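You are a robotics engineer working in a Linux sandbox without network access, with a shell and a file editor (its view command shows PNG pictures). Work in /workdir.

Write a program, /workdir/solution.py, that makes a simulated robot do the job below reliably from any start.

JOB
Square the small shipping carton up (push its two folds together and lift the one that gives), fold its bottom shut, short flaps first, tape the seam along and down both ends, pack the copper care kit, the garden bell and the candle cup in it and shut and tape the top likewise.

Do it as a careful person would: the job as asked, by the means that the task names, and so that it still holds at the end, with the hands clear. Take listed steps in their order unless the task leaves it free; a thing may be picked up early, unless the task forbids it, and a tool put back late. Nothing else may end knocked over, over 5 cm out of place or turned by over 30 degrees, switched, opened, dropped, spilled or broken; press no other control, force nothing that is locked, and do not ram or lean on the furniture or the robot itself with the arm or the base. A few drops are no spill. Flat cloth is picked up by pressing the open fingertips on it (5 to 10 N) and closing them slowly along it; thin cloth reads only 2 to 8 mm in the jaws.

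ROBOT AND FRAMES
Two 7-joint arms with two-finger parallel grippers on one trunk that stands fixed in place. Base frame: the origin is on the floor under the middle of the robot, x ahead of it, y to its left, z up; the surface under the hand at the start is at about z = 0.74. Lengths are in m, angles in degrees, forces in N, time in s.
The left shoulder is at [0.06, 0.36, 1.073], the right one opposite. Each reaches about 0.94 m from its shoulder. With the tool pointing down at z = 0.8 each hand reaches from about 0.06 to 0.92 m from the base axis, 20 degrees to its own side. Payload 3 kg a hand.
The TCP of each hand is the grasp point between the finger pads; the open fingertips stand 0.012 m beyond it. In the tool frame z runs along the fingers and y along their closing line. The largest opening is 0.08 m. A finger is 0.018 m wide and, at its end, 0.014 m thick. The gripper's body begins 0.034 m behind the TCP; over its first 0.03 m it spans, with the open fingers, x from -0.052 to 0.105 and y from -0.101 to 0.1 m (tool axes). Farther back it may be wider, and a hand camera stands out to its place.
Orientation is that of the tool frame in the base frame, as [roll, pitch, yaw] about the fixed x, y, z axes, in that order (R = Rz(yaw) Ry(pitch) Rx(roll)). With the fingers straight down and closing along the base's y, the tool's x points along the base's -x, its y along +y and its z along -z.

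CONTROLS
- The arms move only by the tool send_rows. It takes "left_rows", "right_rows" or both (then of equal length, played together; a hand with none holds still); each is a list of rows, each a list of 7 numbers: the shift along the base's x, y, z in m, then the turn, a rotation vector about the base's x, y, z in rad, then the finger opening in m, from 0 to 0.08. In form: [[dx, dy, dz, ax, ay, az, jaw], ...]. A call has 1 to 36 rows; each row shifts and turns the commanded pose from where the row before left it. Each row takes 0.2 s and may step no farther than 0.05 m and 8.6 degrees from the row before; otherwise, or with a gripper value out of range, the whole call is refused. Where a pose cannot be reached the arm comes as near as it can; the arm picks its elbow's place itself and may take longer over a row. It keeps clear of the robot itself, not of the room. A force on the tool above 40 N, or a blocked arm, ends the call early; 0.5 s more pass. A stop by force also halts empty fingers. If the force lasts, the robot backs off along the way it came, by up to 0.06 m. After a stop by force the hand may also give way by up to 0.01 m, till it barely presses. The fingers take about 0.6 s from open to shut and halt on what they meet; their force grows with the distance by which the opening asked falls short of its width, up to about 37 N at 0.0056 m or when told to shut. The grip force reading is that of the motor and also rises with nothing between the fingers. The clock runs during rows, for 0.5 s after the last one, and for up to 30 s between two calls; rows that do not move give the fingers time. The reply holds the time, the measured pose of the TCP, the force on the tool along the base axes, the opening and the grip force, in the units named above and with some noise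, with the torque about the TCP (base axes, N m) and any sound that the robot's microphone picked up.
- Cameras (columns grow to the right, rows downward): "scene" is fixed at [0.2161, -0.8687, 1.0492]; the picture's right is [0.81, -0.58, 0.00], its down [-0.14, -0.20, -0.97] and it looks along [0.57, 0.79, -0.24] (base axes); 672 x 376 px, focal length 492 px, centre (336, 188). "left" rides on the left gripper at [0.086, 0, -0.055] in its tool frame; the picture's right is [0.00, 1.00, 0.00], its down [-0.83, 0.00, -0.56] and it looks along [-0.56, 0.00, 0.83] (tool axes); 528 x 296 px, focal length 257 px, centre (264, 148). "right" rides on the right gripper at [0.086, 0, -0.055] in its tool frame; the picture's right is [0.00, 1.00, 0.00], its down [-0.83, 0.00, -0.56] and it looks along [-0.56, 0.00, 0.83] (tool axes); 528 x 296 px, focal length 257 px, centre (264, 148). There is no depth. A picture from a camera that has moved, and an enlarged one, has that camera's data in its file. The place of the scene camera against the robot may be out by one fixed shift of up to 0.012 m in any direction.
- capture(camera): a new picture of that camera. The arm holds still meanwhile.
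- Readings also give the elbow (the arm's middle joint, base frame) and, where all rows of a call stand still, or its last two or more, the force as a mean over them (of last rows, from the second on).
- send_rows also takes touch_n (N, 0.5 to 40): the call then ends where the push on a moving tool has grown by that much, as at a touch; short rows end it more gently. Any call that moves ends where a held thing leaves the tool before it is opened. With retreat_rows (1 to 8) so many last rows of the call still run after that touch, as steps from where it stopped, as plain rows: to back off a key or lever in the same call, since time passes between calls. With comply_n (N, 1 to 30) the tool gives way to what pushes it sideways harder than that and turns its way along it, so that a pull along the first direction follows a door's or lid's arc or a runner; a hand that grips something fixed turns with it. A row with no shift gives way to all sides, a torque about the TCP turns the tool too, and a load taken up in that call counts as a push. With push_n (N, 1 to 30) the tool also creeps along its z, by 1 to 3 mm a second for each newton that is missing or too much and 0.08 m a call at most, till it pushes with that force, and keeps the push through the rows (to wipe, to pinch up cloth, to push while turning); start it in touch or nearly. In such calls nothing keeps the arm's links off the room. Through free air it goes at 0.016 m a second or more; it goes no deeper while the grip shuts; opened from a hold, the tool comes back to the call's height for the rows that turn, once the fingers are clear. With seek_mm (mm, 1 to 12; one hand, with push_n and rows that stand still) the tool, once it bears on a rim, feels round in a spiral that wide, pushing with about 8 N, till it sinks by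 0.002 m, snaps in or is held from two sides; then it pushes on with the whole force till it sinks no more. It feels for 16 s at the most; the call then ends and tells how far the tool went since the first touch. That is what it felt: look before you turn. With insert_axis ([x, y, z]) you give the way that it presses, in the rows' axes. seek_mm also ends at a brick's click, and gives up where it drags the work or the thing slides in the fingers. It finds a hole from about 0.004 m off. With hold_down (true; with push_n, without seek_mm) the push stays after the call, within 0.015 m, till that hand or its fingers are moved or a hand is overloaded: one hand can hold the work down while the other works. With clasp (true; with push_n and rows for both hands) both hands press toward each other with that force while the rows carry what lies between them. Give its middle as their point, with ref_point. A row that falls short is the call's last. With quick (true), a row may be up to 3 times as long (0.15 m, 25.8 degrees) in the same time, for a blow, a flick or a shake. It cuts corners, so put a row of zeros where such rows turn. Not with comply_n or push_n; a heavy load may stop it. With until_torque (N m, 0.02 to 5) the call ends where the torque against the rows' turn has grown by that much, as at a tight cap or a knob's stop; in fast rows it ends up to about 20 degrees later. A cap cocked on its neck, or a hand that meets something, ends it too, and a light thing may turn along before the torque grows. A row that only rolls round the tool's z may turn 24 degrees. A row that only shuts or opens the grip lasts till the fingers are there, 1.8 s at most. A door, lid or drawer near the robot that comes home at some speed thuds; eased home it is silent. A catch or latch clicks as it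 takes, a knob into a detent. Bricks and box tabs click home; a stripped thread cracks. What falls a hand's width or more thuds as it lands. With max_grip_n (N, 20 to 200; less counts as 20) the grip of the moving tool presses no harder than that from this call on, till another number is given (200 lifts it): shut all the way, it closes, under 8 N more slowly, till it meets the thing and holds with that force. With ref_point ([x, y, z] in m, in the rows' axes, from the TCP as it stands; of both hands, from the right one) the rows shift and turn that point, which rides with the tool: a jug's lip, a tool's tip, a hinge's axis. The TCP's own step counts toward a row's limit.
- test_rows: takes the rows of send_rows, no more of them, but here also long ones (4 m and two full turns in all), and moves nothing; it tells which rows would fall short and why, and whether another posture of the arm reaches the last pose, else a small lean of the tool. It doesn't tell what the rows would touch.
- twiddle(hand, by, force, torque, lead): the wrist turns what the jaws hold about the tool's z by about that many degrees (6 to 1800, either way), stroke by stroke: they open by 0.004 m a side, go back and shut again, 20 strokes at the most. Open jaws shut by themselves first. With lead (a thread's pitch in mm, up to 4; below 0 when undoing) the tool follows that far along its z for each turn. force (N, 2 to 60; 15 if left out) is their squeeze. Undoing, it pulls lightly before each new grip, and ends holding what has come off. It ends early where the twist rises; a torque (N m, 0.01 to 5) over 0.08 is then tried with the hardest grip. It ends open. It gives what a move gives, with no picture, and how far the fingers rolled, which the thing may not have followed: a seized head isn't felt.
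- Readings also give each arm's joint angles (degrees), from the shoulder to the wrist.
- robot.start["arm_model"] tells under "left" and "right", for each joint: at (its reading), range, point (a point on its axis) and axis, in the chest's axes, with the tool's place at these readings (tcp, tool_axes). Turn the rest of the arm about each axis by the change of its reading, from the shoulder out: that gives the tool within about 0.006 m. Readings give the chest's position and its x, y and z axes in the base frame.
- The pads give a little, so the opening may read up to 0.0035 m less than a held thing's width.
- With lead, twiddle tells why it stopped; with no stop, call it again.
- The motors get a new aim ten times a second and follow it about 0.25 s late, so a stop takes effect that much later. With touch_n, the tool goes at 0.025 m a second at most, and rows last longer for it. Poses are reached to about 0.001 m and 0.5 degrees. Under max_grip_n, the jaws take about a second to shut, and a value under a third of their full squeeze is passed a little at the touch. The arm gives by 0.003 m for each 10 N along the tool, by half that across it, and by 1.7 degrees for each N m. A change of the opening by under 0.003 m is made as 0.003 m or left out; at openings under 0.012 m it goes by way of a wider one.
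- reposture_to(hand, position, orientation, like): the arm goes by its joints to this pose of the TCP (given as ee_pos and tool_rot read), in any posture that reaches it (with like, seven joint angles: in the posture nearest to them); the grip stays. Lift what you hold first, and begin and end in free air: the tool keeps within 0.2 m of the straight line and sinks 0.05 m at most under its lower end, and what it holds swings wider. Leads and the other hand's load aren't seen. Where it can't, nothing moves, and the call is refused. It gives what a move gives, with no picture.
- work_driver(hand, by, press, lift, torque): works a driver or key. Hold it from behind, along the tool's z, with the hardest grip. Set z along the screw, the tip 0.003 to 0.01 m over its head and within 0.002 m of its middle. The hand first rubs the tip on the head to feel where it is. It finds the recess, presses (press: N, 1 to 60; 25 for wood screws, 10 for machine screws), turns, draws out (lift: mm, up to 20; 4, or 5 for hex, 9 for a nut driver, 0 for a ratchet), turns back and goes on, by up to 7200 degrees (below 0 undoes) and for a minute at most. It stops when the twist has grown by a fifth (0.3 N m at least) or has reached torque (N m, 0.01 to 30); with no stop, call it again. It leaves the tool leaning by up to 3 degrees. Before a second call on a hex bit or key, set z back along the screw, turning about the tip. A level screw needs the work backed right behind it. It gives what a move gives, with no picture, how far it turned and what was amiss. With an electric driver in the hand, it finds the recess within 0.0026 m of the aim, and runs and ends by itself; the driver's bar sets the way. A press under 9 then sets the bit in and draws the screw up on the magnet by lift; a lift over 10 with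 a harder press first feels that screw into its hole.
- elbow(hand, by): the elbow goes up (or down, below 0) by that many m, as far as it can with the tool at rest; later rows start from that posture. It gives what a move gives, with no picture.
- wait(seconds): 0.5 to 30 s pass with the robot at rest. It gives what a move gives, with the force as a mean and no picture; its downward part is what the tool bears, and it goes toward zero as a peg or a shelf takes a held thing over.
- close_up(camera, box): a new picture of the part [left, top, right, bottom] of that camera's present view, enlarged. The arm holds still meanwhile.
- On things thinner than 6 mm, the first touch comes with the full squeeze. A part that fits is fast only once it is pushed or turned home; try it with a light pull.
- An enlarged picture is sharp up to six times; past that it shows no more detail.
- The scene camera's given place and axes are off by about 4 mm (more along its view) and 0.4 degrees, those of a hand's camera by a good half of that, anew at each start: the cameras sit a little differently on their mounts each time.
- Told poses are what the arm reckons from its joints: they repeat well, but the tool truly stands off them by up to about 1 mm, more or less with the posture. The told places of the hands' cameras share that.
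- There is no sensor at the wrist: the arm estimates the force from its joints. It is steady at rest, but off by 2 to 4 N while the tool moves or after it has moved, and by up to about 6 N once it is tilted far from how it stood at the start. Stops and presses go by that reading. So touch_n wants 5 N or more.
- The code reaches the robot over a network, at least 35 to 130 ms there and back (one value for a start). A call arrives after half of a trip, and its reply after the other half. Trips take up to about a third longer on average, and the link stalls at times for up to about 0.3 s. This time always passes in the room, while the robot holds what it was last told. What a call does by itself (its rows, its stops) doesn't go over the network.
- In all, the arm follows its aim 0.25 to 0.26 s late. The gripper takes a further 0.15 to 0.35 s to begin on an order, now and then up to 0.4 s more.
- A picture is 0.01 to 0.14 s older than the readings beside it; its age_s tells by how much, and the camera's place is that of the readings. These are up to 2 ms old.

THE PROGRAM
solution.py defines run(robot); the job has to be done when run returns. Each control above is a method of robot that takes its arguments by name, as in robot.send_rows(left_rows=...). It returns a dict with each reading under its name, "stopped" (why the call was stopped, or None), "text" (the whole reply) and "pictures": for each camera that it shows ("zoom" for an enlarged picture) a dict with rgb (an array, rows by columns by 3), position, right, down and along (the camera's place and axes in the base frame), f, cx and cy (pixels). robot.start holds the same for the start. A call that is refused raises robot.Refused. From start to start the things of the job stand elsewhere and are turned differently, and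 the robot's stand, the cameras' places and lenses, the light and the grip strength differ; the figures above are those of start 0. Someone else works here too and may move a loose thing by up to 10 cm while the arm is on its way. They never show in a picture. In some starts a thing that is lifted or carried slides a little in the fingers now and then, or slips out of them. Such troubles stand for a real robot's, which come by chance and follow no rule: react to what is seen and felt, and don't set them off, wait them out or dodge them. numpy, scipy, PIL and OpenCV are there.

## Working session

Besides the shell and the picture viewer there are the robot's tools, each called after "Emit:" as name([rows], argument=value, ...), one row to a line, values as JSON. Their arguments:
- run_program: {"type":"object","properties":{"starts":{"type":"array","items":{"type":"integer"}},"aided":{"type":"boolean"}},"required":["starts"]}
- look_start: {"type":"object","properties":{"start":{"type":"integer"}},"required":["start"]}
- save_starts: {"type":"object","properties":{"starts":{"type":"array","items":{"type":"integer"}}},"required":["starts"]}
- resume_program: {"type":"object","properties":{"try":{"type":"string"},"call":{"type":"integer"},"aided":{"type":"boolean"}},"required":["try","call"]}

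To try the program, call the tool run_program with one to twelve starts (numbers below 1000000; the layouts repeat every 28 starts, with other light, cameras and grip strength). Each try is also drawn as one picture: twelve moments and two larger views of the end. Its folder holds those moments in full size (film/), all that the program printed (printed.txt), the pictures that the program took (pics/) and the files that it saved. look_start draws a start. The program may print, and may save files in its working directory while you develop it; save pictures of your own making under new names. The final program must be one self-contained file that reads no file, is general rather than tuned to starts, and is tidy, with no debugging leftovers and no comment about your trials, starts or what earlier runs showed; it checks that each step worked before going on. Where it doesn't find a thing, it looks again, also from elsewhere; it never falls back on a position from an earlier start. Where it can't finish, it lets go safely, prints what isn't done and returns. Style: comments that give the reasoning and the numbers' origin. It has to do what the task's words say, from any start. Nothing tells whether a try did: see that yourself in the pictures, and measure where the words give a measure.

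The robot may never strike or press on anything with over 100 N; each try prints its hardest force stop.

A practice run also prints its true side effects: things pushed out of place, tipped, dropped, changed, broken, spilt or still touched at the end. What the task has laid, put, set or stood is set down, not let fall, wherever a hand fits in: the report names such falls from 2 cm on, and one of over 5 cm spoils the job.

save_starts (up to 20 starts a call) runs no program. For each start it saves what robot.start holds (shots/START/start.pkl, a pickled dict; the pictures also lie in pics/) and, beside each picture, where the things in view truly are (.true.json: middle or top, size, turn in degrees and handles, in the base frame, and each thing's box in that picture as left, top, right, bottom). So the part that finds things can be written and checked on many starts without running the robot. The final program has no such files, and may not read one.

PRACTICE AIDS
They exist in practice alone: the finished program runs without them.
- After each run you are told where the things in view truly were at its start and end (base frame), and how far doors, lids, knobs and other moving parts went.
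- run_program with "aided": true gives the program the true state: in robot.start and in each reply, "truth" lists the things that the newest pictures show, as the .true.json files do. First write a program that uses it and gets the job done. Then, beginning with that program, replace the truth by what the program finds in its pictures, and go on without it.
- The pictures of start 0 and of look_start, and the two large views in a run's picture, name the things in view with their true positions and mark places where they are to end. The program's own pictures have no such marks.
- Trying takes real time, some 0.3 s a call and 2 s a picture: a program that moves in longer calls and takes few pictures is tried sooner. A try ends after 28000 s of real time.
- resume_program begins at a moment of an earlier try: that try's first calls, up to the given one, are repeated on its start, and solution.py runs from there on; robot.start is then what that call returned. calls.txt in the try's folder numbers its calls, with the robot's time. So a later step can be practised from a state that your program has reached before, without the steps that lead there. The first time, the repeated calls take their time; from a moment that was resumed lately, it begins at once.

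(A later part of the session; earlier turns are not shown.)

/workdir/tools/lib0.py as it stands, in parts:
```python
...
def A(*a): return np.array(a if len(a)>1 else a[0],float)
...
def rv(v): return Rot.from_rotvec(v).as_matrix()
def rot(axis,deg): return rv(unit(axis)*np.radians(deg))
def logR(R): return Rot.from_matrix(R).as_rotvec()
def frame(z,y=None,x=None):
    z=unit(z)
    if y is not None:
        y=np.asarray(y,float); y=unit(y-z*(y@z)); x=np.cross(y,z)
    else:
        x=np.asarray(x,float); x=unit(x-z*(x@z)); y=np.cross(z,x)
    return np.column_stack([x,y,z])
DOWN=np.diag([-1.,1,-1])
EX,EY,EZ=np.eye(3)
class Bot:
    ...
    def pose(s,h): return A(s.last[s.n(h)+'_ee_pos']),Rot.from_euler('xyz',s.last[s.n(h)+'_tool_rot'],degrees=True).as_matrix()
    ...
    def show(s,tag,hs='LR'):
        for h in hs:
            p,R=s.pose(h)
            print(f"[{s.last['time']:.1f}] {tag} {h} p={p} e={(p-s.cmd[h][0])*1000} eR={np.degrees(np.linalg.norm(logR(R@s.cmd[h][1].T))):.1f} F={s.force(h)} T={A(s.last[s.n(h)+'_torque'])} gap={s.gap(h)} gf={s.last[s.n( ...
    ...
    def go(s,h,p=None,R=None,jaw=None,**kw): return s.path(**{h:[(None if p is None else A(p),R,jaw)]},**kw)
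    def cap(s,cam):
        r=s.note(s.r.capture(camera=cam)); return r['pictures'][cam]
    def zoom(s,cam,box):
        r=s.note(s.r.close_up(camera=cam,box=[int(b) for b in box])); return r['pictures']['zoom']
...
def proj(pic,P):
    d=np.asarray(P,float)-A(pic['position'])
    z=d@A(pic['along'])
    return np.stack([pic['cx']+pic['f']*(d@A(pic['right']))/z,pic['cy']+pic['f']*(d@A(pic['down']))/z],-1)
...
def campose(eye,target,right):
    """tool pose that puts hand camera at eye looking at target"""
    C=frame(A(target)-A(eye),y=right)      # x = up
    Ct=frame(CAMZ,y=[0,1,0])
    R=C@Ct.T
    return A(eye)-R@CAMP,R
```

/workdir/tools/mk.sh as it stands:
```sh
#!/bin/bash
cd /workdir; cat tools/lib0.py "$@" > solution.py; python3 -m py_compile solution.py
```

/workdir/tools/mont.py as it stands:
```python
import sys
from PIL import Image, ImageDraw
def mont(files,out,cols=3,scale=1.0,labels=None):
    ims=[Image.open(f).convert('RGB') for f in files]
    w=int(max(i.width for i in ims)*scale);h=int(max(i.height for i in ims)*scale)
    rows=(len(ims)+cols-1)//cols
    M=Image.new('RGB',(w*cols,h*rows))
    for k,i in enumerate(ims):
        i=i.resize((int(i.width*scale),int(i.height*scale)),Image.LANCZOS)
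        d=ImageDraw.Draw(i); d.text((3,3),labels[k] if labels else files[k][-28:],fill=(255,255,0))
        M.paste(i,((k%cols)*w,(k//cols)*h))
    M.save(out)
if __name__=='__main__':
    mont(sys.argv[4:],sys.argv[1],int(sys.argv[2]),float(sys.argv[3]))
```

View /workdir/v/a.png

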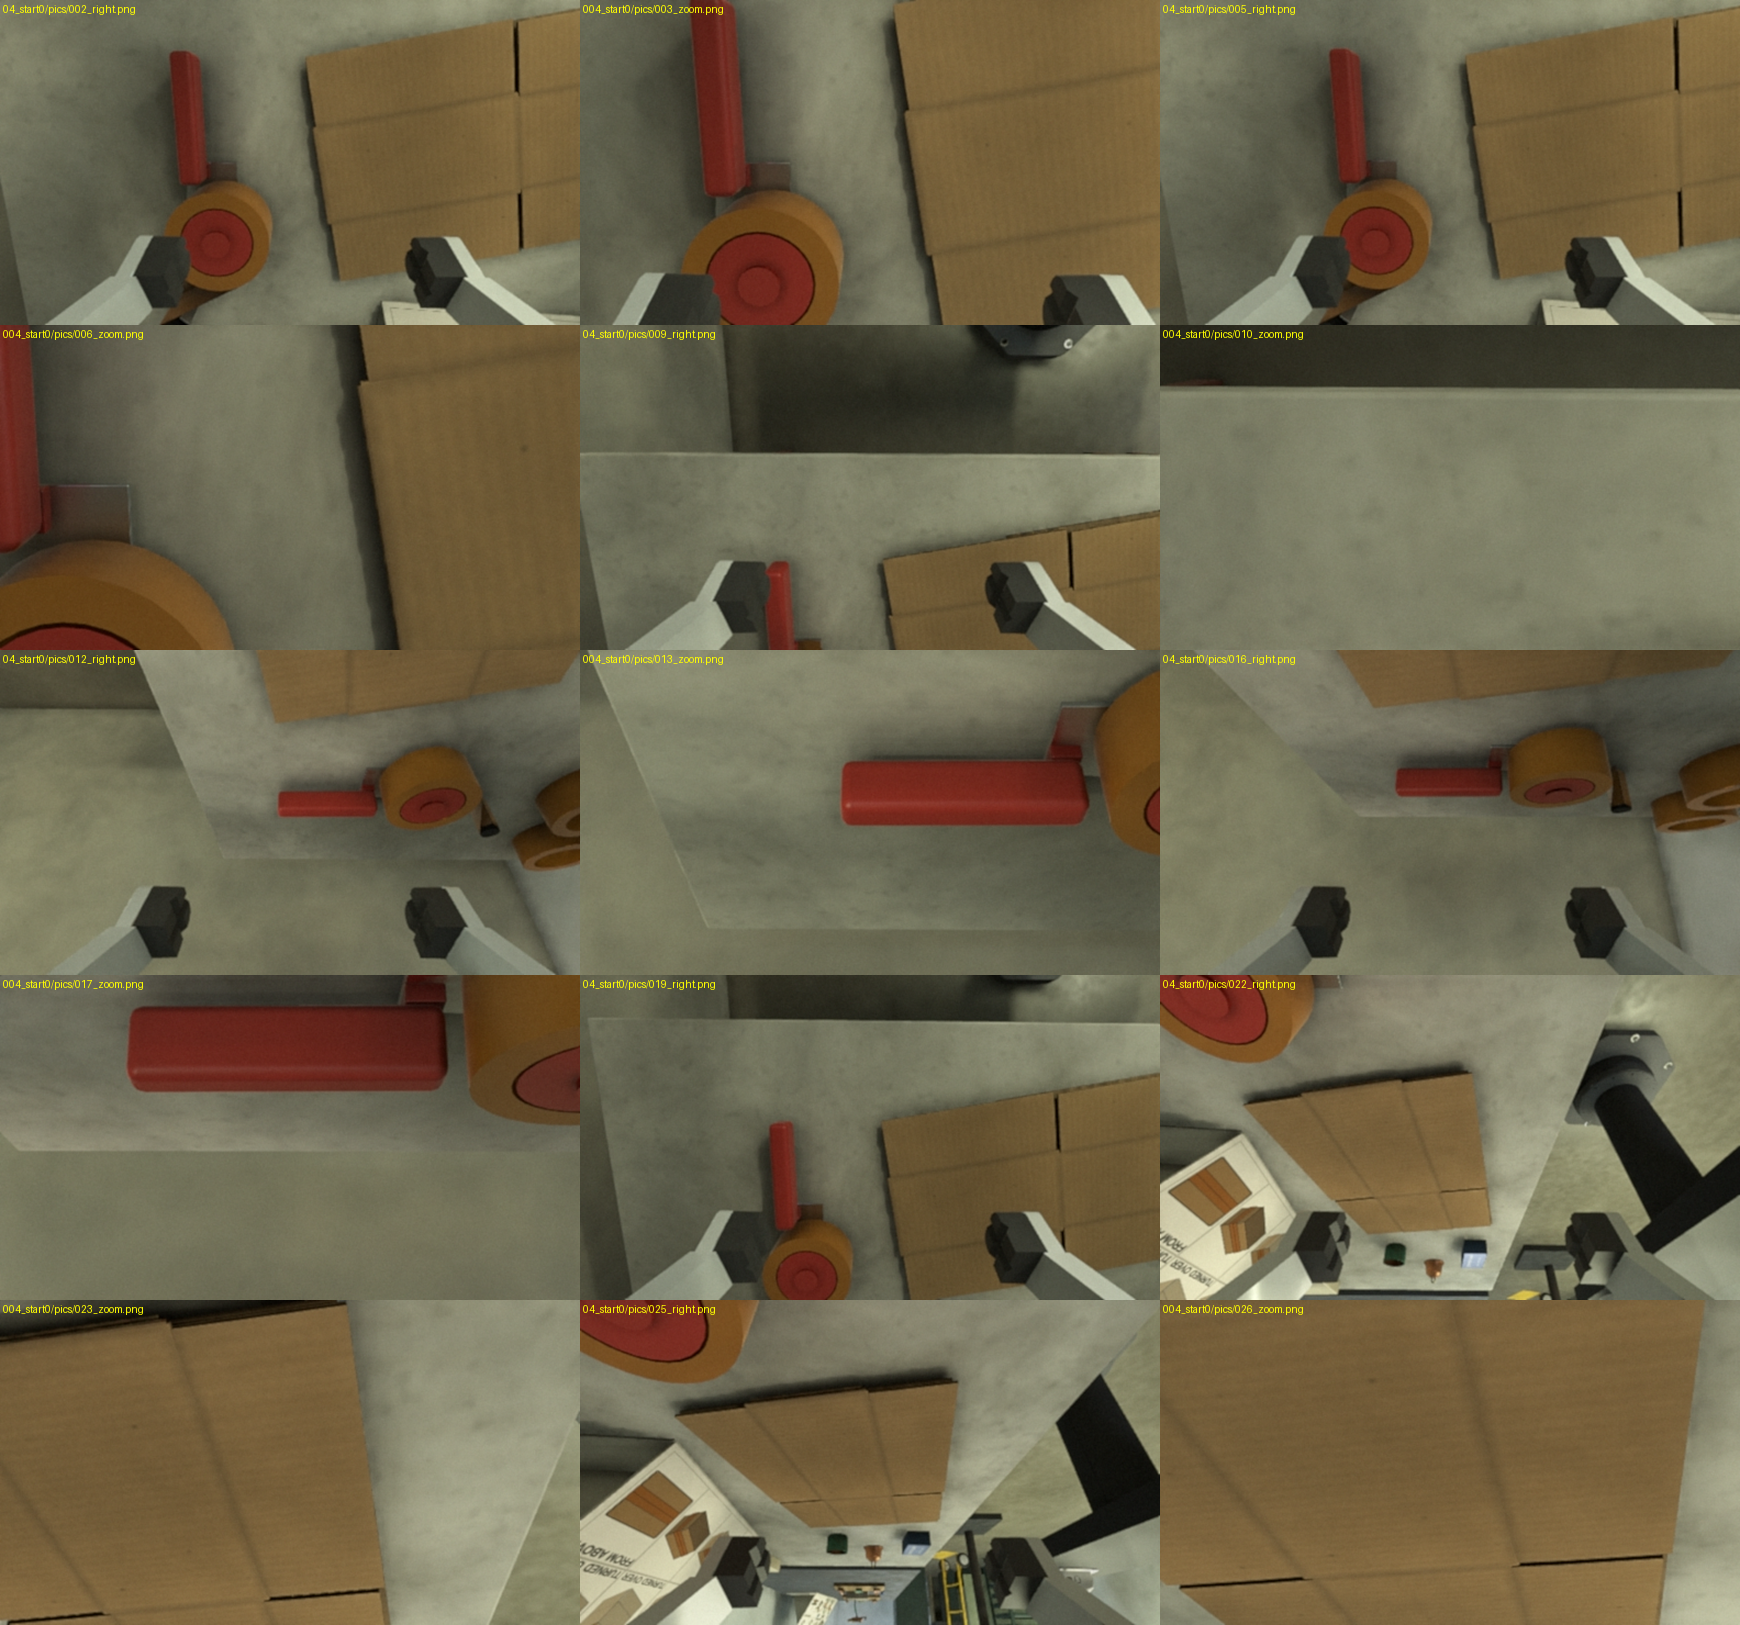

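```bash
cd /workdir; cat > ex/e2.py <<'E'
def run(robot):
    b=Bot(robot)
    def sz(P,half=0.06):
        pic=robot.start['pictures']['scene']
        u=proj(pic,P); d=np.linalg.norm(A(P)-A(pic['position'])); w=pic['f']*half/d
        b.zoom('scene',[max(0,u[0]-w*1.78),max(0,u[1]-w),min(672,u[0]+w*1.78),min(376,u[1]+w)])
    Rg=rot(EZ,1)@DOWN
    h=A(0.705,-0.662,0.769)
    b.go('R',h+[0,0,0.1],Rg,0.05); b.show('above','R')
    b.cap('right')
    b.go('R',h,Rg,v=0.1); b.show('at','R')
    b.go('R',jaw=0.0); b.show('grip','R')
    b.go('R',h+[0,0,0.15],v=0.1); b.show('up','R')
    b.cap('right'); print(b.truth['red tape gun'])
    # nose position relative to hand
    nose=Rg.T@(A(0.92,-0.675,0.769)-h)
    for yaw,roll in [(0,0),(45,0),(90,0),(90,45),(90,90),(45,90),(0,90),(0,0),(0,-45),(0,-90)]:
        R=rot(EZ,yaw)@rot(EX,roll)@Rg
        N=A(0.68,-0.42,0.93)
        b.go('R',N-R@nose,R); b.show('show','R')
        sz(N,0.07)
E
tools/mk.sh ex/e2.py
```

```text
(no output)
```

Emit:
run_program(starts=[0], aided=true)

```text
start 0: the program ran to its end; ended at 32 s after 26 calls; force stops 0; side effects: ship gun is still touched; picture: runs/005_start0/film.png
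truly, at the start (base frame, m): small shipping carton middle [0.715, -0.266, 0.742], turned -80.0 degrees; copper care kit middle [0.596, -0.058, 0.756], turned -92.0 degrees; small shipping carton inside top [0.667, -0.275, 0.818], turned -80.0 degrees; garden bell middle [0.69, 0.044, 0.765], turned 49.0 degrees; candle cup middle [0.774, -0.06, 0.759], turned 167.0 degrees; small shipping carton front bottom flap middle [0.623, -0.283, 0.742], turned to 0.0 degrees (shut 90.0, open 0.0); small shipping carton back bottom flap middle [0.65, -0.431, 0.751], turned to 0.0 degrees (shut 90.0, open 0.0); small shipping carton left bottom flap middle [0.621, -0.248, 0.748], turned to 0.0 degrees (shut 90.0, open 0.0); small shipping carton right bottom flap middle [0.66, -0.464, 0.744], turned to -0.0 degrees (shut 90.0, open 0.0); small shipping carton left wall middle [0.709, -0.232, 0.748], turned to 2.0 degrees (shut 90.0, open 0.0); small shipping carton back wall middle [0.742, -0.414, 0.751], turned to 178.0 degrees (shut 90.0, open 0.0); small shipping carton right wall middle [0.748, -0.449, 0.744], turned to 2.0 degrees (shut 90.0, open 0.0); small shipping carton left top flap middle [0.798, -0.216, 0.748], turned to 0.0 degrees (shut 90.0, open 0.0); small shipping carton front top flap middle [0.808, -0.25, 0.742], turned to 0.0 degrees (shut 90.0, open 0.0); small shipping carton back top flap middle [0.834, -0.397, 0.751], turned to 0.0 degrees (shut 90.0, open 0.0); small shipping carton right top flap middle [0.837, -0.432, 0.744], turned to -0.0 degrees (shut 90.0, open 0.0)
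truly, at the end (base frame, m): small shipping carton middle [0.715, -0.266, 0.742], turned -80.0 degrees; copper care kit middle [0.596, -0.058, 0.756], turned -92.0 degrees; small shipping carton inside top [0.667, -0.275, 0.818], turned -80.0 degrees; garden bell middle [0.69, 0.044, 0.765], turned 49.0 degrees; candle cup middle [0.774, -0.06, 0.759], turned 167.0 degrees; red tape gun middle [0.529, -0.445, 0.915], turned -9.0 degrees; small shipping carton back bottom flap middle [0.65, -0.431, 0.751], turned to 0.0 degrees (shut 90.0, open 0.0); small shipping carton right bottom flap middle [0.66, -0.464, 0.744], turned to -0.0 degrees (shut 90.0, open 0.0); small shipping carton front bottom flap middle [0.623, -0.283, 0.742], turned to 0.0 degrees (shut 90.0, open 0.0); small shipping carton left bottom flap middle [0.621, -0.248, 0.748], turned to 0.0 degrees (shut 90.0, open 0.0); small shipping carton back wall middle [0.742, -0.414, 0.751], turned to 178.0 degrees (shut 90.0, open 0.0); small shipping carton right wall middle [0.748, -0.449, 0.744], turned to 2.0 degrees (shut 90.0, open 0.0); small shipping carton left wall middle [0.709, -0.232, 0.748], turned to 2.0 degrees (shut 90.0, open 0.0); small shipping carton back top flap middle [0.834, -0.397, 0.751], turned to 0.0 degrees (shut 90.0, open 0.0); small shipping carton right top flap middle [0.837, -0.432, 0.744], turned to -0.0 degrees (shut 90.0, open 0.0); small shipping carton front top flap middle [0.808, -0.25, 0.742], turned to 0.0 degrees (shut 90.0, open 0.0)
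truly, parts that move: small shipping carton front bottom flap turns from 90 (shut) to 0 (open) degrees: 0 at the start, 0 to 0 on the way, 0 at the end; small shipping carton back bottom flap turns from 90 (shut) to 0 (open) degrees: 0 at the start, 0 to 0 on the way, 0 at the end; small shipping carton left bottom flap turns from 90 (shut) to 0 (open) degrees: 0 at the start, 0 to 0 on the way, 0 at the end; small shipping carton right bottom flap turns from 90 (shut) to 0 (open) degrees: -0 at the start, -0 to -0 on the way, -0 at the end; small shipping carton left wall turns from 90 (shut) to 0 (open) degrees: 2 at the start, 2 to 2 on the way, 2 at the end; small shipping carton back wall turns from 90 (shut) to 0 (open) degrees: 178 at the start, 178 to 178 on the way, 178 at the end; small shipping carton right wall turns from 90 (shut) to 0 (open) degrees: 2 at the start, 2 to 2 on the way, 2 at the end; small shipping carton left top flap turns from 90 (shut) to 0 (open) degrees: 0 at the start, 0 to 0 on the way, 0 at the end
0.05 gf=0.0 q=[-20.3  52.8  -5.7  84.1   6.4  43.4 -29.6] stop=None
[5.7] grip R p=[ 0.7052 -0.6616  0.7695] e=[0.2 0.4 0.5] eR=0.2 F=[ 0.3 -2.8 -0.2] T=[ 0.46 -0.22 -0.05] gap=0.022 gf=37.7 q=[-20.3  52.8  -5.7  84.2   6.5  43.4 -29.7] stop=None
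[7.8] up R p=[ 0.7053 -0.6618  0.9191] e=[0.3 0.2 0.1] eR=0.9 F=[ 2.6 -3.7 -5.4] T=[ 0.38  0.67 -0.03] gap=0.022 gf=36.8 q=[-19.4  38.4  -7.   85.2   4.5  57.2 -28.5] stop=None
{'name': 'red tape gun', 'centre': [0.784, -0.643, 0.917], 'size': [0.307, 0.125, 0.058], 'yaw': 1.0, 'tilt': 1, 'foot_top_z': [0.886, 0.949], 'handles': [[0.691, -0.662, 0.919]]}
[11.0] show R p=[ 0.4653 -0.4068  0.9307] e=[0.3 0.2 0.7] eR=0.3 F=[ 1.  -0.6 -4.9] T=[ 0.09  0.55 -0.07] gap=0.022 gf=36.7 q=[ -5.9  -9.9  -0.7 153.6  -0.5  36.5  -7.1] stop=None
[13.8] show R p=[ 0.5192 -0.5625  0.9306] e=[0.4203 0.3356 0.6   ] eR=0.1 F=[ 1.7 -1.4 -4.5] T=[-0.21  0.45  0.03] gap=0.022 gf=37.0 q=[-11.6   4.4 -12.2 136.3   1.4  39.3 -70.8] stop=None
[16.0] show R p=[ 0.6673 -0.6351  0.9305] e=[ 0.3 -0.1  0.5] eR=0.7 F=[ 1.9 -1.  -4.4] T=[-0.31  0.13 -0.11] gap=0.022 gf=37.1 q=[ -19.1   28.9   -6.    99.6    3.7   51.2 -117.2] stop=None
[18.2] show R p=[ 0.6694 -0.6349  0.9378] e=[-1.4076  0.1    -1.3924] eR=6.8 F=[ 1.8 -3.4 -8. ] T=[ 0.    0.31 -0.04] gap=0.022 gf=36.9 q=[ -17.    70.3  -10.    25.1   -5.6  120.3 -115.8] stop=None
[19.2] show R p=[ 0.6695 -0.6345  0.9387] e=[-10.5   0.5  -4.3] eR=51.9 F=[ 0.5 -1.9 -5.9] T=[-0.13  0.1   0.  ] gap=0.022 gf=37.5 q=[ -17.    70.1  -10.    25.4   -5.5  120.2 -115.8] stop=None
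[21.6] show R p=[ 0.5166 -0.5704  0.9381] e=[-11.372   1.628  -4.9  ] eR=51.0 F=[ 1.5 -2.4 -6.1] T=[ 0.08  0.35 -0.04] gap=0.022 gf=36.9 q=[-12.8  25.4 -18.  103.9  15.8  90.8 -83.1] stop=None
[23.6] show R p=[ 0.4538 -0.4189  0.9378] e=[-11.2   1.1  -5.2] eR=51.2 F=[ 1.  -3.7 -5.9] T=[0.28 0.37 0.05] gap=0.022 gf=37.0 q=[ -6.4  -3.7 -15.6 145.7  40.2  61.5 -49.6] stop=None
[27.6] show R p=[ 0.453  -0.4072  0.9255] e=[-12.   -0.2  -4.5] eR=51.3 F=[ 3.4 -0.3 -6.8] T=[ 0.01  0.55 -0.17] gap=0.022 gf=36.7 q=[-15.   -1.8  26.5 149.4 -58.1  62.9  52.8] stop=None
[29.6] show R p=[ 0.4537 -0.41    0.9161] e=[-11.3      0.8076  -4.7076] eR=51.5 F=[ 0.8  1.  -6.4] T=[0.04 0.2  0.09] gap=0.022 gf=36.8 q=[ -0.2  28.9  24.1 136.  -73.8 112.8  76. ] stop=None
[31.6] show R p=[ 0.4534 -0.4187  0.9123] e=[-11.6   1.3  -4.7] eR=51.5 F=[-0.5  1.4 -8.9] T=[-0.11  0.11  0.33] gap=0.022 gf=36.7 q=[ 13.4  55.9   5.8 121.1 -76.3 146.9  85.7] stop=None
```

```bash
cd /workdir; python3 tools/mont.py v/a.png 3 0.95 $(ls runs/005_start0/pics/*.png | tail -n +4)
```

```text
(no output)
```

View /workdir/v/a.png

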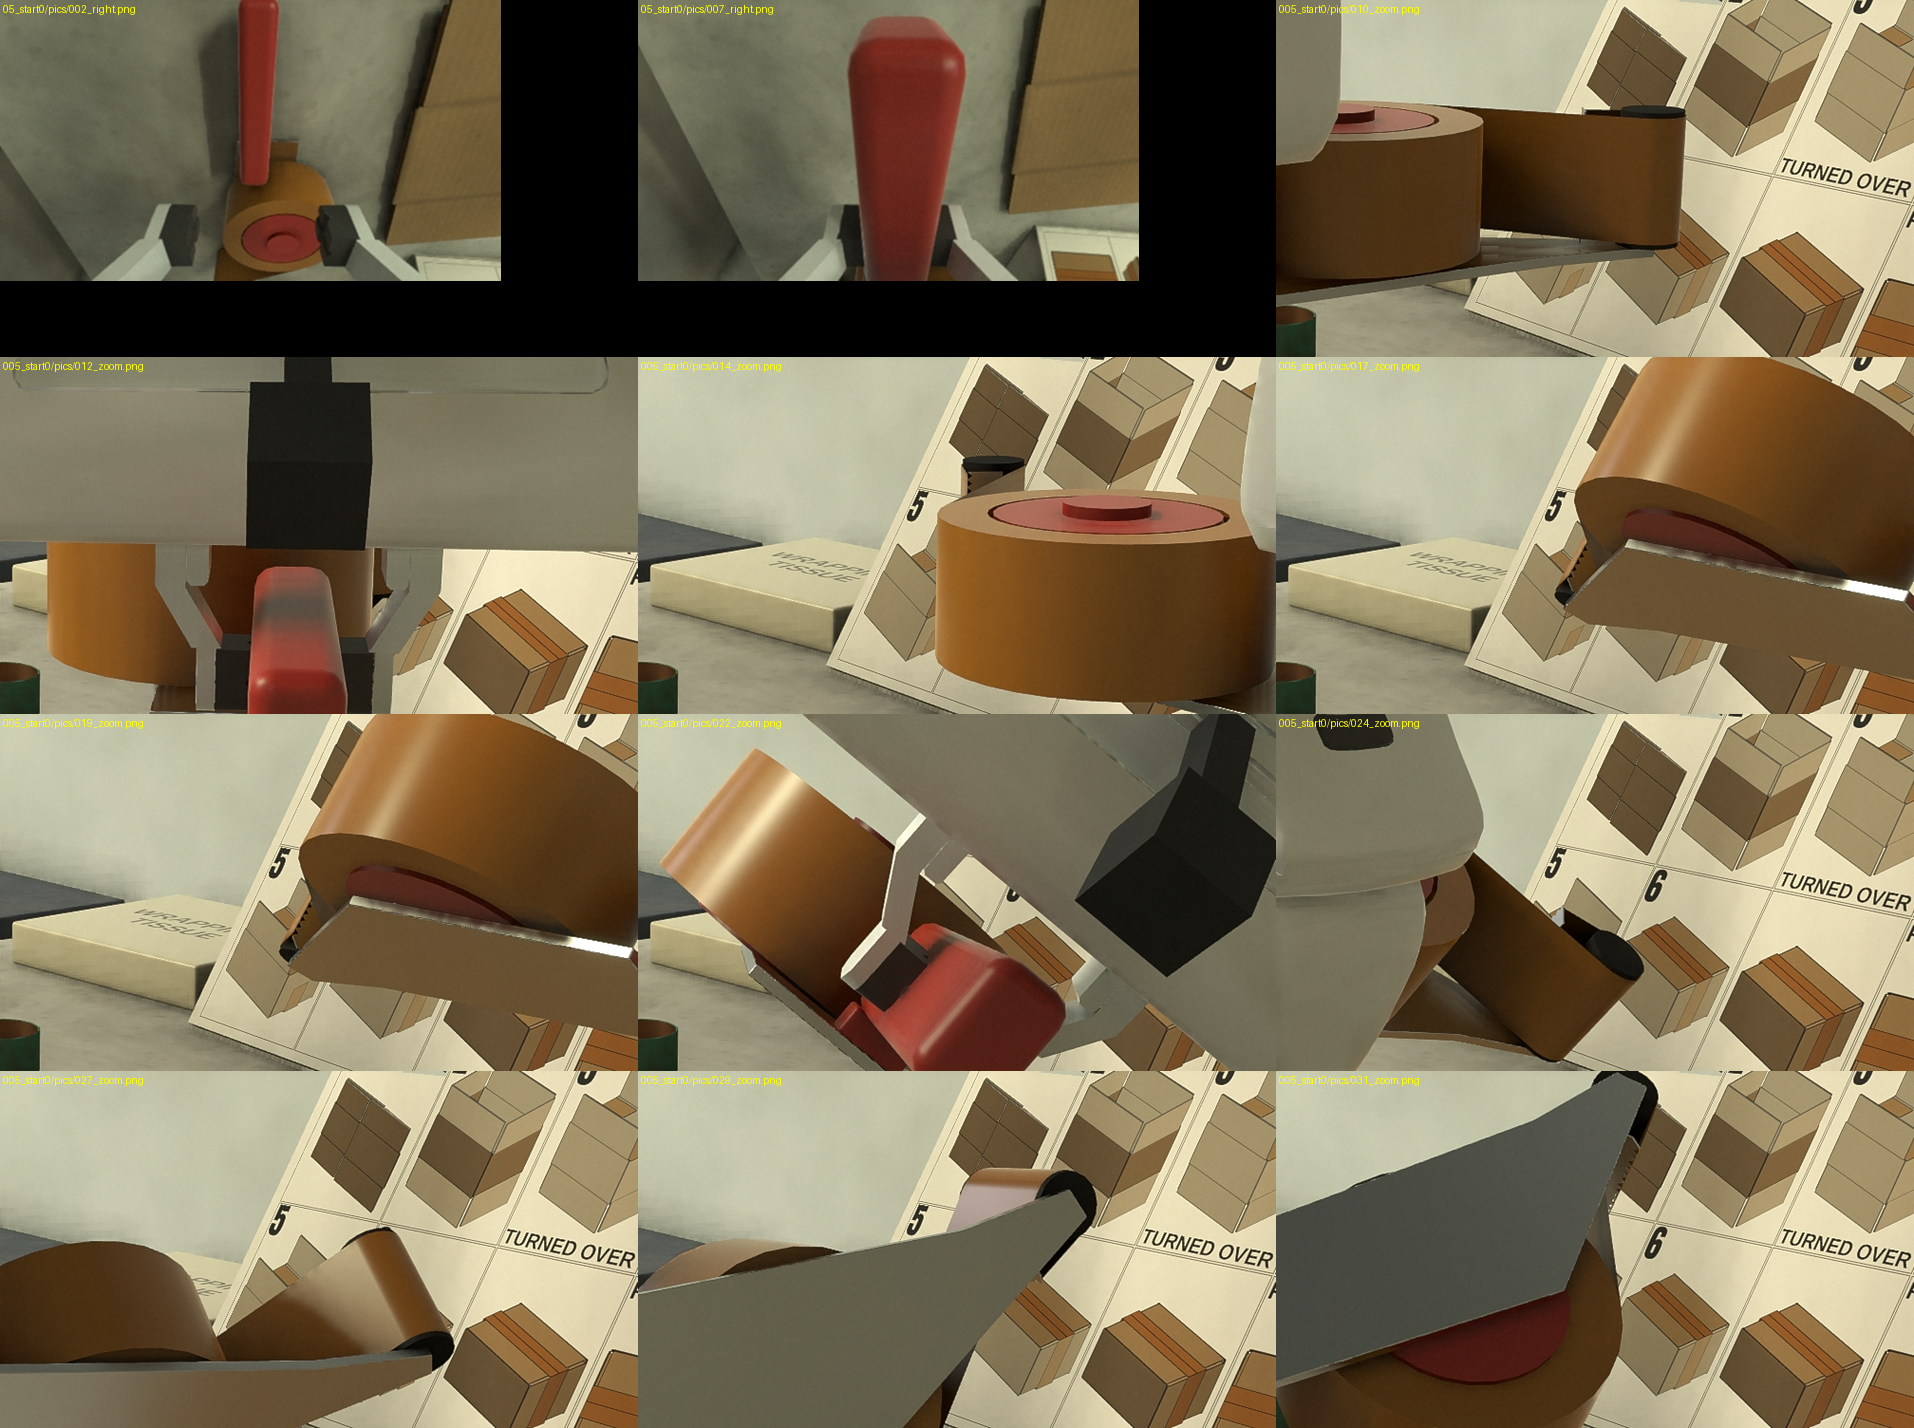

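```bash
cd /workdir; cat > tools/kin.py <<'E'
import numpy as np,pickle
from scipy.spatial.transform import Rotation as Rot
from scipy.optimize import least_squares
def rod(a,t):
    x,y,z=a;K=np.array([[0,-z,y],[z,0,-x],[-y,x,0]]);return np.eye(3)+np.sin(t)*K+(1-np.cos(t))*K@K
class Arm:
    def __init__(s,m,chest=(0,0,1.073)):
        s.at=np.radians(m['at']);s.lim=np.radians(m['range']);s.pt=np.array(m['point'])+chest
        s.ax=np.array(m['axis']);s.ax/=np.linalg.norm(s.ax,axis=1)[:,None]
        s.tcp=np.array(m['tcp'])+chest;s.R=Rot.from_matrix(np.array(m['tool_axes']).T).as_matrix()
    def fk(s,q):
        R=np.eye(3);t=np.zeros(3);P=[];Ax=[]
        for i in range(7):
            P.append(R@s.pt[i]+t);Ax.append(R@s.ax[i])
            Ri=rod(s.ax[i],q[i]-s.at[i]);t=R@(s.pt[i]-Ri@s.pt[i])+t;R=R@Ri
        return R@s.tcp+t,R@s.R,np.array(P),np.array(Ax)
    def ik(s,p,R,q0,it=60,null=0.1):
        q=q0.copy();mid=s.lim.mean(1);half=(s.lim[:,1]-s.lim[:,0])/2
        for k in range(it):
            pp,RR,P,Ax=s.fk(q)
            e=np.r_[p-pp,0.3*Rot.from_matrix(R@RR.T).as_rotvec()]
            if np.linalg.norm(e)<2e-4 and k>3:break
            J=np.vstack([np.cross(Ax,pp-P).T,0.3*Ax.T])
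            Jp=J.T@np.linalg.inv(J@J.T+1e-4*np.eye(6))
            u=(q-mid)/half
            dq=Jp@e+(np.eye(7)-Jp@J)@(-null*u**5)
            n=np.abs(dq).max()
            if n>0.3:dq*=0.3/n
            q=np.clip(q+dq,s.lim[:,0]+0.01,s.lim[:,1]-0.01)
        return q,np.linalg.norm(e)
    def best(s,p,R,n=12,seed=0):
        rng=np.random.default_rng(seed);out=[]
        for k in range(n):
            q0=s.at if k==0 else s.at+rng.normal(0,1,7)*[.5,.4,.7,.4,1.2,.7,1.5]
            q0=np.clip(q0,s.lim[:,0]+.1,s.lim[:,1]-.1)
            q,e=s.ik(p,R,q0)
            if e<1e-3:
                m=np.minimum(q-s.lim[:,0],s.lim[:,1]-q).min();out.append((np.degrees(m),np.degrees(q)))
        out.sort(key=lambda x:-x[0]);return out
st=pickle.load(open('/workdir/shots/0/start.pkl','rb'))
ARM={'L':Arm(st['arm_model']['left']),'R':Arm(st['arm_model']['right'])}
if __name__=='__main__':
    np.set_printoptions(precision=4,suppress=True)
    print(ARM['R'].fk(np.radians([-19.4,38.4,-7,85.2,4.5,57.2,-28.5]))[:2])
    for h in 'LR':
        print(ARM[h].fk(np.radians([0,0,0,90,0,90,0])))
E
python3 tools/kin.py
cat > ex/e3.py <<'E'
def run(robot):
    b=Bot(robot)
    Rg=rot(EZ,1)@DOWN
    h=A(0.705,-0.662,0.769)
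    b.go('R',h+[0,0,0.1],Rg,0.05)
    b.go('R',h,Rg,v=0.1)
    b.go('R',jaw=0.0)
    b.go('R',h+[0,0,0.12],v=0.1)
    b.go('L',A(0.5,0.2,1.1))
    R=rot(EZ,89)@Rg
    b.go('R',A(0.55,-0.2,0.86),R); b.show('gun','R')
    N=A(0.565,0.0,0.86)
    def look(eye,tg,right,z=2):
        p,R=campose(eye,tg,right)
        b.go('L',p,R); b.show('look','L')
        pic=b.cap('left')
        if z: b.zoom('left',[264-264/z,148-148/z,264+264/z,148+148/z])
    look(N+[0,-0.02,0.25],N+[0,-0.02,0],[1,0,0],2)
    print(b.truth['red tape gun'])
    look(N+[0,0.0,0.17],N,[1,0,0],2.5)
    look(N+[-0.1,0.0,0.2],N,[0,1,0],3)
    look(N+[-0.18,0.02,0.1],N,[0,1,0],3)
    look(N+[-0.14,0.14,0.08],N,[1,1,0],3)
E
tools/mk.sh ex/e3.py
```

```text
(array([ 0.7053, -0.6615,  0.92  ]), array([[-0.9997, -0.0196, -0.0123],
       [-0.0195,  0.9998, -0.0052],
       [ 0.0124, -0.005 , -0.9999]]))
(array([0.6145, 0.3599, 1.2646]), array([[-1.    ,  0.0002,  0.    ],
       [ 0.0002,  1.    , -0.    ],
       [-0.    , -0.    , -1.    ]]), array([[0.06  , 0.36  , 1.073 ],
       [0.06  , 0.36  , 1.073 ],
       [0.06  , 0.36  , 1.389 ],
       [0.1425, 0.36  , 1.389 ],
       [0.5265, 0.3599, 1.4715],
       [0.5265, 0.3599, 1.4715],
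       [0.6145, 0.3599, 1.3646]]), array([[ 0.    ,  0.    , -1.    ],
       [ 0.0001,  1.    ,  0.    ],
       [ 0.    , -0.    , -1.    ],
       [ 0.0001,  1.    ,  0.    ],
       [-1.    ,  0.0001, -0.0001],
       [ 0.0001,  1.    , -0.0001],
       [-0.    ,  0.    ,  1.    ]]))
(array([ 0.6145, -0.3601,  1.2644]), array([[-1.    ,  0.0002, -0.0001],
       [ 0.0002,  1.    , -0.0001],
       [ 0.0001, -0.0001, -1.    ]]), array([[ 0.06  , -0.36  ,  1.073 ],
       [ 0.06  , -0.36  ,  1.073 ],
       [ 0.0601, -0.36  ,  1.389 ],
       [ 0.1425, -0.36  ,  1.389 ],
       [ 0.5265, -0.36  ,  1.4715],
       [ 0.5265, -0.36  ,  1.4715],
       [ 0.6145, -0.3601,  1.3644]]), array([[ 0.    ,  0.    ,  1.    ],
       [-0.    ,  1.    ,  0.    ],
       [ 0.    ,  0.    ,  1.    ],
       [ 0.0001,  1.    ,  0.    ],
       [ 1.    , -0.0001, -0.0001],
       [ 0.0001,  1.    , -0.0001],
       [-0.0001, -0.0001, -1.    ]]))
```

Emit:
run_program(starts=[0], aided=true)

```text
start 0: the program ran to its end; ended at 24 s after 21 calls; force stops 0; side effects: none; picture: runs/006_start0/film.png
truly, at the start (base frame, m): small shipping carton middle [0.715, -0.266, 0.742], turned -80.0 degrees; copper care kit middle [0.596, -0.058, 0.756], turned -92.0 degrees; small shipping carton inside top [0.667, -0.275, 0.818], turned -80.0 degrees; garden bell middle [0.69, 0.044, 0.765], turned 49.0 degrees; candle cup middle [0.774, -0.06, 0.759], turned 167.0 degrees; small shipping carton front bottom flap middle [0.623, -0.283, 0.742], turned to 0.0 degrees (shut 90.0, open 0.0); small shipping carton back bottom flap middle [0.65, -0.431, 0.751], turned to 0.0 degrees (shut 90.0, open 0.0); small shipping carton left bottom flap middle [0.621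, -0.248, 0.748], turned to 0.0 degrees (shut 90.0, open 0.0); small shipping carton right bottom flap middle [0.66, -0.464, 0.744], turned to -0.0 degrees (shut 90.0, open 0.0); small shipping carton left wall middle [0.709, -0.232, 0.748], turned to 2.0 degrees (shut 90.0, open 0.0); small shipping carton back wall middle [0.742, -0.414, 0.751], turned to 178.0 degrees (shut 90.0, open 0.0); small shipping carton right wall middle [0.748, -0.449, 0.744], turned to 2.0 degrees (shut 90.0, open 0.0); small shipping carton left top flap middle [0.798, -0.216, 0.748], turned to 0.0 degrees (shut 90.0, open 0.0); small shipping carton front top flap middle [0.808, -0.25, 0.742], turned to 0.0 degrees (shut 90.0, open 0.0); small shipping carton back top flap middle [0.834, -0.397, 0.751], turned to 0.0 degrees (shut 90.0, open 0.0); small shipping carton right top flap middle [0.837, -0.432, 0.744], turned to -0.0 degrees (shut 90.0, open 0.0)
truly, at the end (base frame, m): small shipping carton middle [0.715, -0.266, 0.742], turned -80.0 degrees; copper care kit middle [0.596, -0.058, 0.756], turned -92.0 degrees; small shipping carton inside top [0.667, -0.275, 0.818], turned -80.0 degrees; garden bell middle [0.69, 0.044, 0.765], turned 49.0 degrees; candle cup middle [0.774, -0.06, 0.759], turned 167.0 degrees; small shipping carton left bottom flap middle [0.621, -0.248, 0.748], turned to 0.0 degrees (shut 90.0, open 0.0); small shipping carton front bottom flap middle [0.623, -0.283, 0.742], turned to 0.0 degrees (shut 90.0, open 0.0); small shipping carton left wall middle [0.709, -0.232, 0.748], turned to 2.0 degrees (shut 90.0, open 0.0); small shipping carton left top flap middle [0.798, -0.216, 0.748], turned to 0.0 degrees (shut 90.0, open 0.0); small shipping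 carton back bottom flap middle [0.65, -0.431, 0.751], turned to 0.0 degrees (shut 90.0, open 0.0); small shipping carton front top flap middle [0.808, -0.25, 0.742], turned to 0.0 degrees (shut 90.0, open 0.0); small shipping carton back wall middle [0.742, -0.414, 0.751], turned to 178.0 degrees (shut 90.0, open 0.0); small shipping carton right bottom flap middle [0.66, -0.464, 0.744], turned to -0.0 degrees (shut 90.0, open 0.0); small shipping carton right wall middle [0.748, -0.449, 0.744], turned to 2.0 degrees (shut 90.0, open 0.0); small shipping carton back top flap middle [0.834, -0.397, 0.751], turned to 0.0 degrees (shut 90.0, open 0.0); small shipping carton right top flap middle [0.837, -0.432, 0.744], turned to -0.0 degrees (shut 90.0, open 0.0)
truly, parts that move: small shipping carton front bottom flap turns from 90 (shut) to 0 (open) degrees: 0 at the start, 0 to 0 on the way, 0 at the end; small shipping carton back bottom flap turns from 90 (shut) to 0 (open) degrees: 0 at the start, 0 to 0 on the way, 0 at the end; small shipping carton left bottom flap turns from 90 (shut) to 0 (open) degrees: 0 at the start, 0 to 0 on the way, 0 at the end; small shipping carton right bottom flap turns from 90 (shut) to 0 (open) degrees: -0 at the start, -0 to -0 on the way, -0 at the end; small shipping carton left wall turns from 90 (shut) to 0 (open) degrees: 2 at the start, 2 to 2 on the way, 2 at the end; small shipping carton back wall turns from 90 (shut) to 0 (open) degrees: 178 at the start, 178 to 178 on the way, 178 at the end; small shipping carton right wall turns from 90 (shut) to 0 (open) degrees: 2 at the start, 2 to 2 on the way, 2 at the end; small shipping carton left top flap turns from 90 (shut) to 0 (open) degrees: 0 at the start, 0 to 0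 on the way, 0 at the end
STOPPED stopped in row 6 (right hand): the held thing left the tool; the commanded pose is now the measured one
[12.2] gun R p=[ 0.5499 -0.2004  0.8609] e=[-0.1 -0.4  0.9] eR=0.4 F=[ 1.  -1.4 -2.3] T=[0.2  0.11 0.07] gap=0.0 gf=27.4 q=[ -0.4  15.8  17.8 134.3  -9.9  31.1 -64.6] stop=None
[15.6] look L p=[ 0.5589 -0.0394  1.0232] e=[-6.1    20.7672  7.0488] eR=7.7 F=[0.6 2.5 0.3] T=[-0.31  0.03 -0.03] gap=0.08 gf=0.0 q=[ 39.3  35.2   8.6  74.3 -24.5  96.7 -32.1] stop=None
{'name': 'red tape gun', 'centre': [0.764, -0.678, 0.769], 'size': [0.307, 0.125, 0.058], 'yaw': 12.0, 'tilt': 0, 'foot_top_z': [0.74, 0.798], 'handles': [[0.676, -0.715, 0.769]]}
[16.5] look L p=[ 0.5589 -0.0393  1.0233] e=[-6.1     0.8672 87.1488] eR=7.7 F=[0.7 2.5 0.4] T=[-0.31  0.03 -0.03] gap=0.08 gf=0.2 q=[ 39.3  35.1   8.6  74.3 -24.5  96.7 -32.1] stop=None
[20.0] look L p=[0.5367 0.0008 1.0802] e=[-6.1971  0.8    86.1776] eR=7.9 F=[0.8 1.  0.3] T=[-0.16  0.02 -0.01] gap=0.08 gf=0.2 q=[ 33.8   9.8   1.9 104.    4.8  69.2  41.3] stop=None
[21.7] look L p=[0.4797 0.012  1.0353] e=[-6.4613  1.0727 85.5511] eR=7.6 F=[1.5 0.6 2.1] T=[-0.11  0.2  -0.09] gap=0.08 gf=0.0 q=[ 33.4  -6.3   6.2 140.1 -33.   22.5  70.1] stop=None
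[23.5] look L p=[0.4905 0.0682 1.0283] e=[-6.6688  0.3688 86.217 ] eR=7.6 F=[ 0.7  0.9 -1.2] T=[-0.15  0.11 -0.19] gap=0.08 gf=0.0 q=[ 75.3 -13.2 -40.8 151.3  13.5   3.9 -19.4] stop=None
```

```bash
cd /workdir; cat runs/006_start0/calls.txt runs/005_start0/calls.txt | head -40
```

```text
1 2.6 s send_rows
2 4.1 s send_rows
3 5.5 s send_rows
4 7.5 s send_rows
5 9.1 s send_rows
6 12.2 s send_rows
7 15.6 s send_rows
8 15.7 s capture
9 15.7 s close_up
10 16.5 s send_rows
11 16.5 s capture
12 16.6 s close_up
13 20.0 s send_rows
14 20.0 s capture
15 20.1 s close_up
16 21.7 s send_rows
17 21.7 s capture
18 21.8 s close_up
19 23.5 s send_rows
20 23.6 s capture
21 23.6 s close_up
1 2.7 s send_rows
2 2.8 s capture
3 4.3 s send_rows
4 5.7 s send_rows
5 7.8 s send_rows
6 7.9 s capture
7 11.0 s send_rows
8 11.1 s close_up
9 13.8 s send_rows
10 13.9 s close_up
11 16.0 s send_rows
12 16.1 s close_up
13 18.2 s send_rows
14 18.3 s close_up
15 19.2 s send_rows
16 19.2 s close_up
17 21.6 s send_rows
18 21.7 s close_up
19 23.6 s send_rows
```

View /workdir/runs/006_start0/film.png

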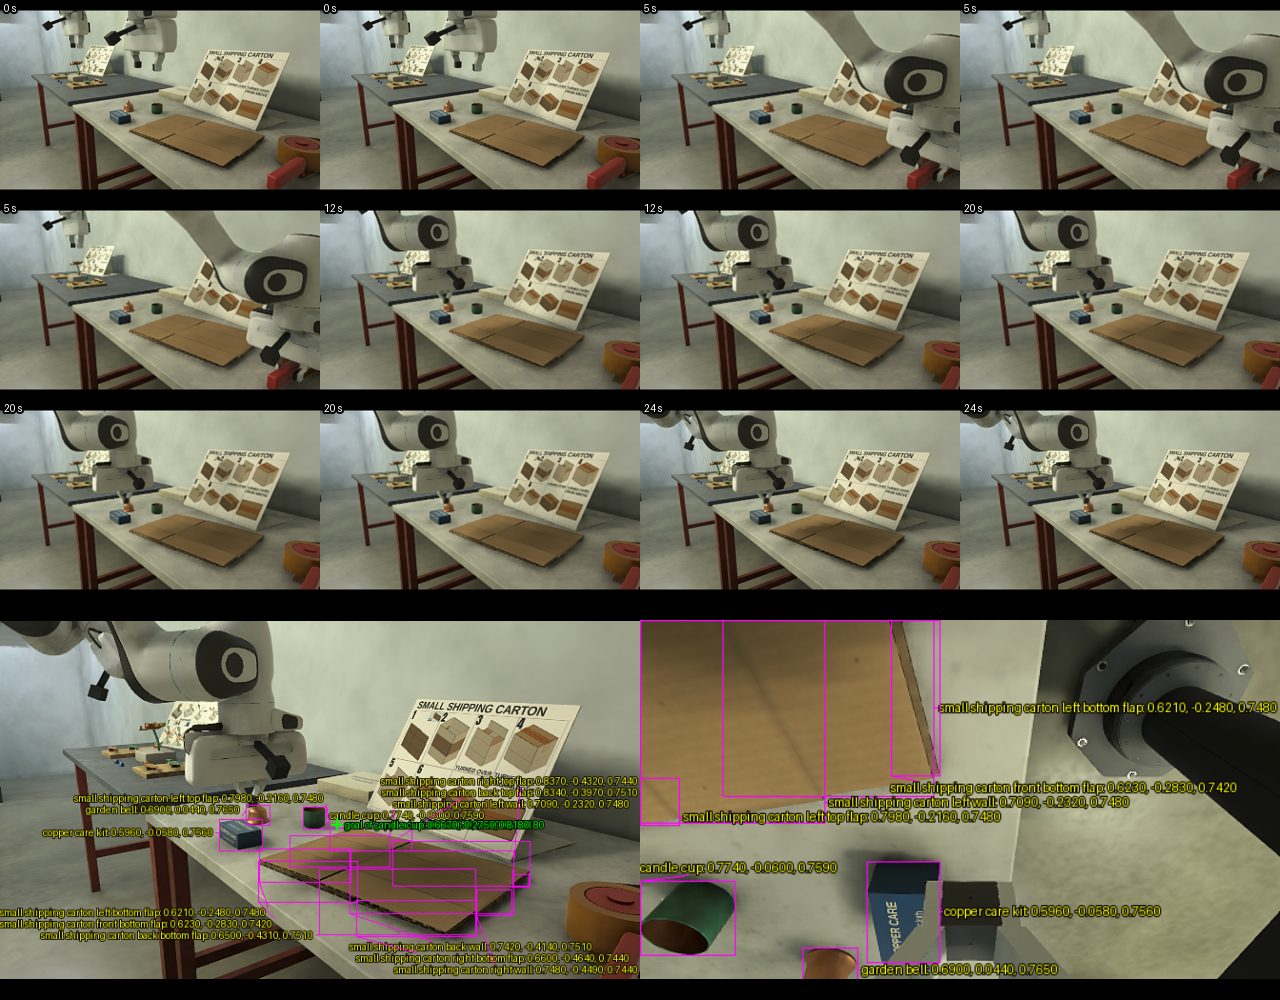

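```bash
cd /workdir; python3 - <<'E'
s=open('tools/lib0.py').read()
s=s.replace("""                return r
        return r
""","""                return r
            extra=[l for l in r['text'].split('\\n') if not l.startswith(('left_','right_','chest','time','left joints','right joints'))]
            if extra: print('   NOTE',' | '.join(extra))
            if 'commanded pose is now' in r['text'] or 'short' in r['text']:
                for h in way: s.cmd[h]=s.pose(h)
                return r
        return r
""")
open('tools/lib0.py','w').write(s)
E
cat > ex/e3.py <<'E'
def run(robot):
    b=Bot(robot)
    Rg=rot(EZ,1)@DOWN
    h=A(0.705,-0.662,0.769)
    b.go('R',h+[0,0,0.1],Rg,0.05)
    b.go('R',h,Rg,v=0.1)
    b.go('R',jaw=0.0); b.show('grip','R')
    b.go('R',h+[0,0,0.12],v=0.1); b.show('up','R')
    b.go('L',A(0.5,0.25,1.1))
    R=rot(EZ,89)@Rg
    b.go('R',A(0.48,-0.12,0.86),R); b.show('gun','R')
    N=A(0.495,0.09,0.86)
    def look(eye,tg,right,z=2):
        p,R=campose(eye,tg,right)
        b.go('L',p,R); b.show('look','L')
        pic=b.cap('left')
        if z: b.zoom('left',[264-264/z,148-148/z,264+264/z,148+148/z])
    look(N+[0,0.0,0.25],N+[0,0.0,0],[0,1,0],2)
    print(b.truth['red tape gun'])
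    look(N+[0,0.0,0.19],N,[0,1,0],3.5)
    look(N+[-0.1,0.0,0.2],N,[0,1,0],4)
    look(N+[-0.18,0.02,0.1],N,[0,1,0],3)
    look(N+[-0.14,0.14,0.08],N,[1,1,0],3)
E
tools/mk.sh ex/e3.py
```

```text
(no output)
```

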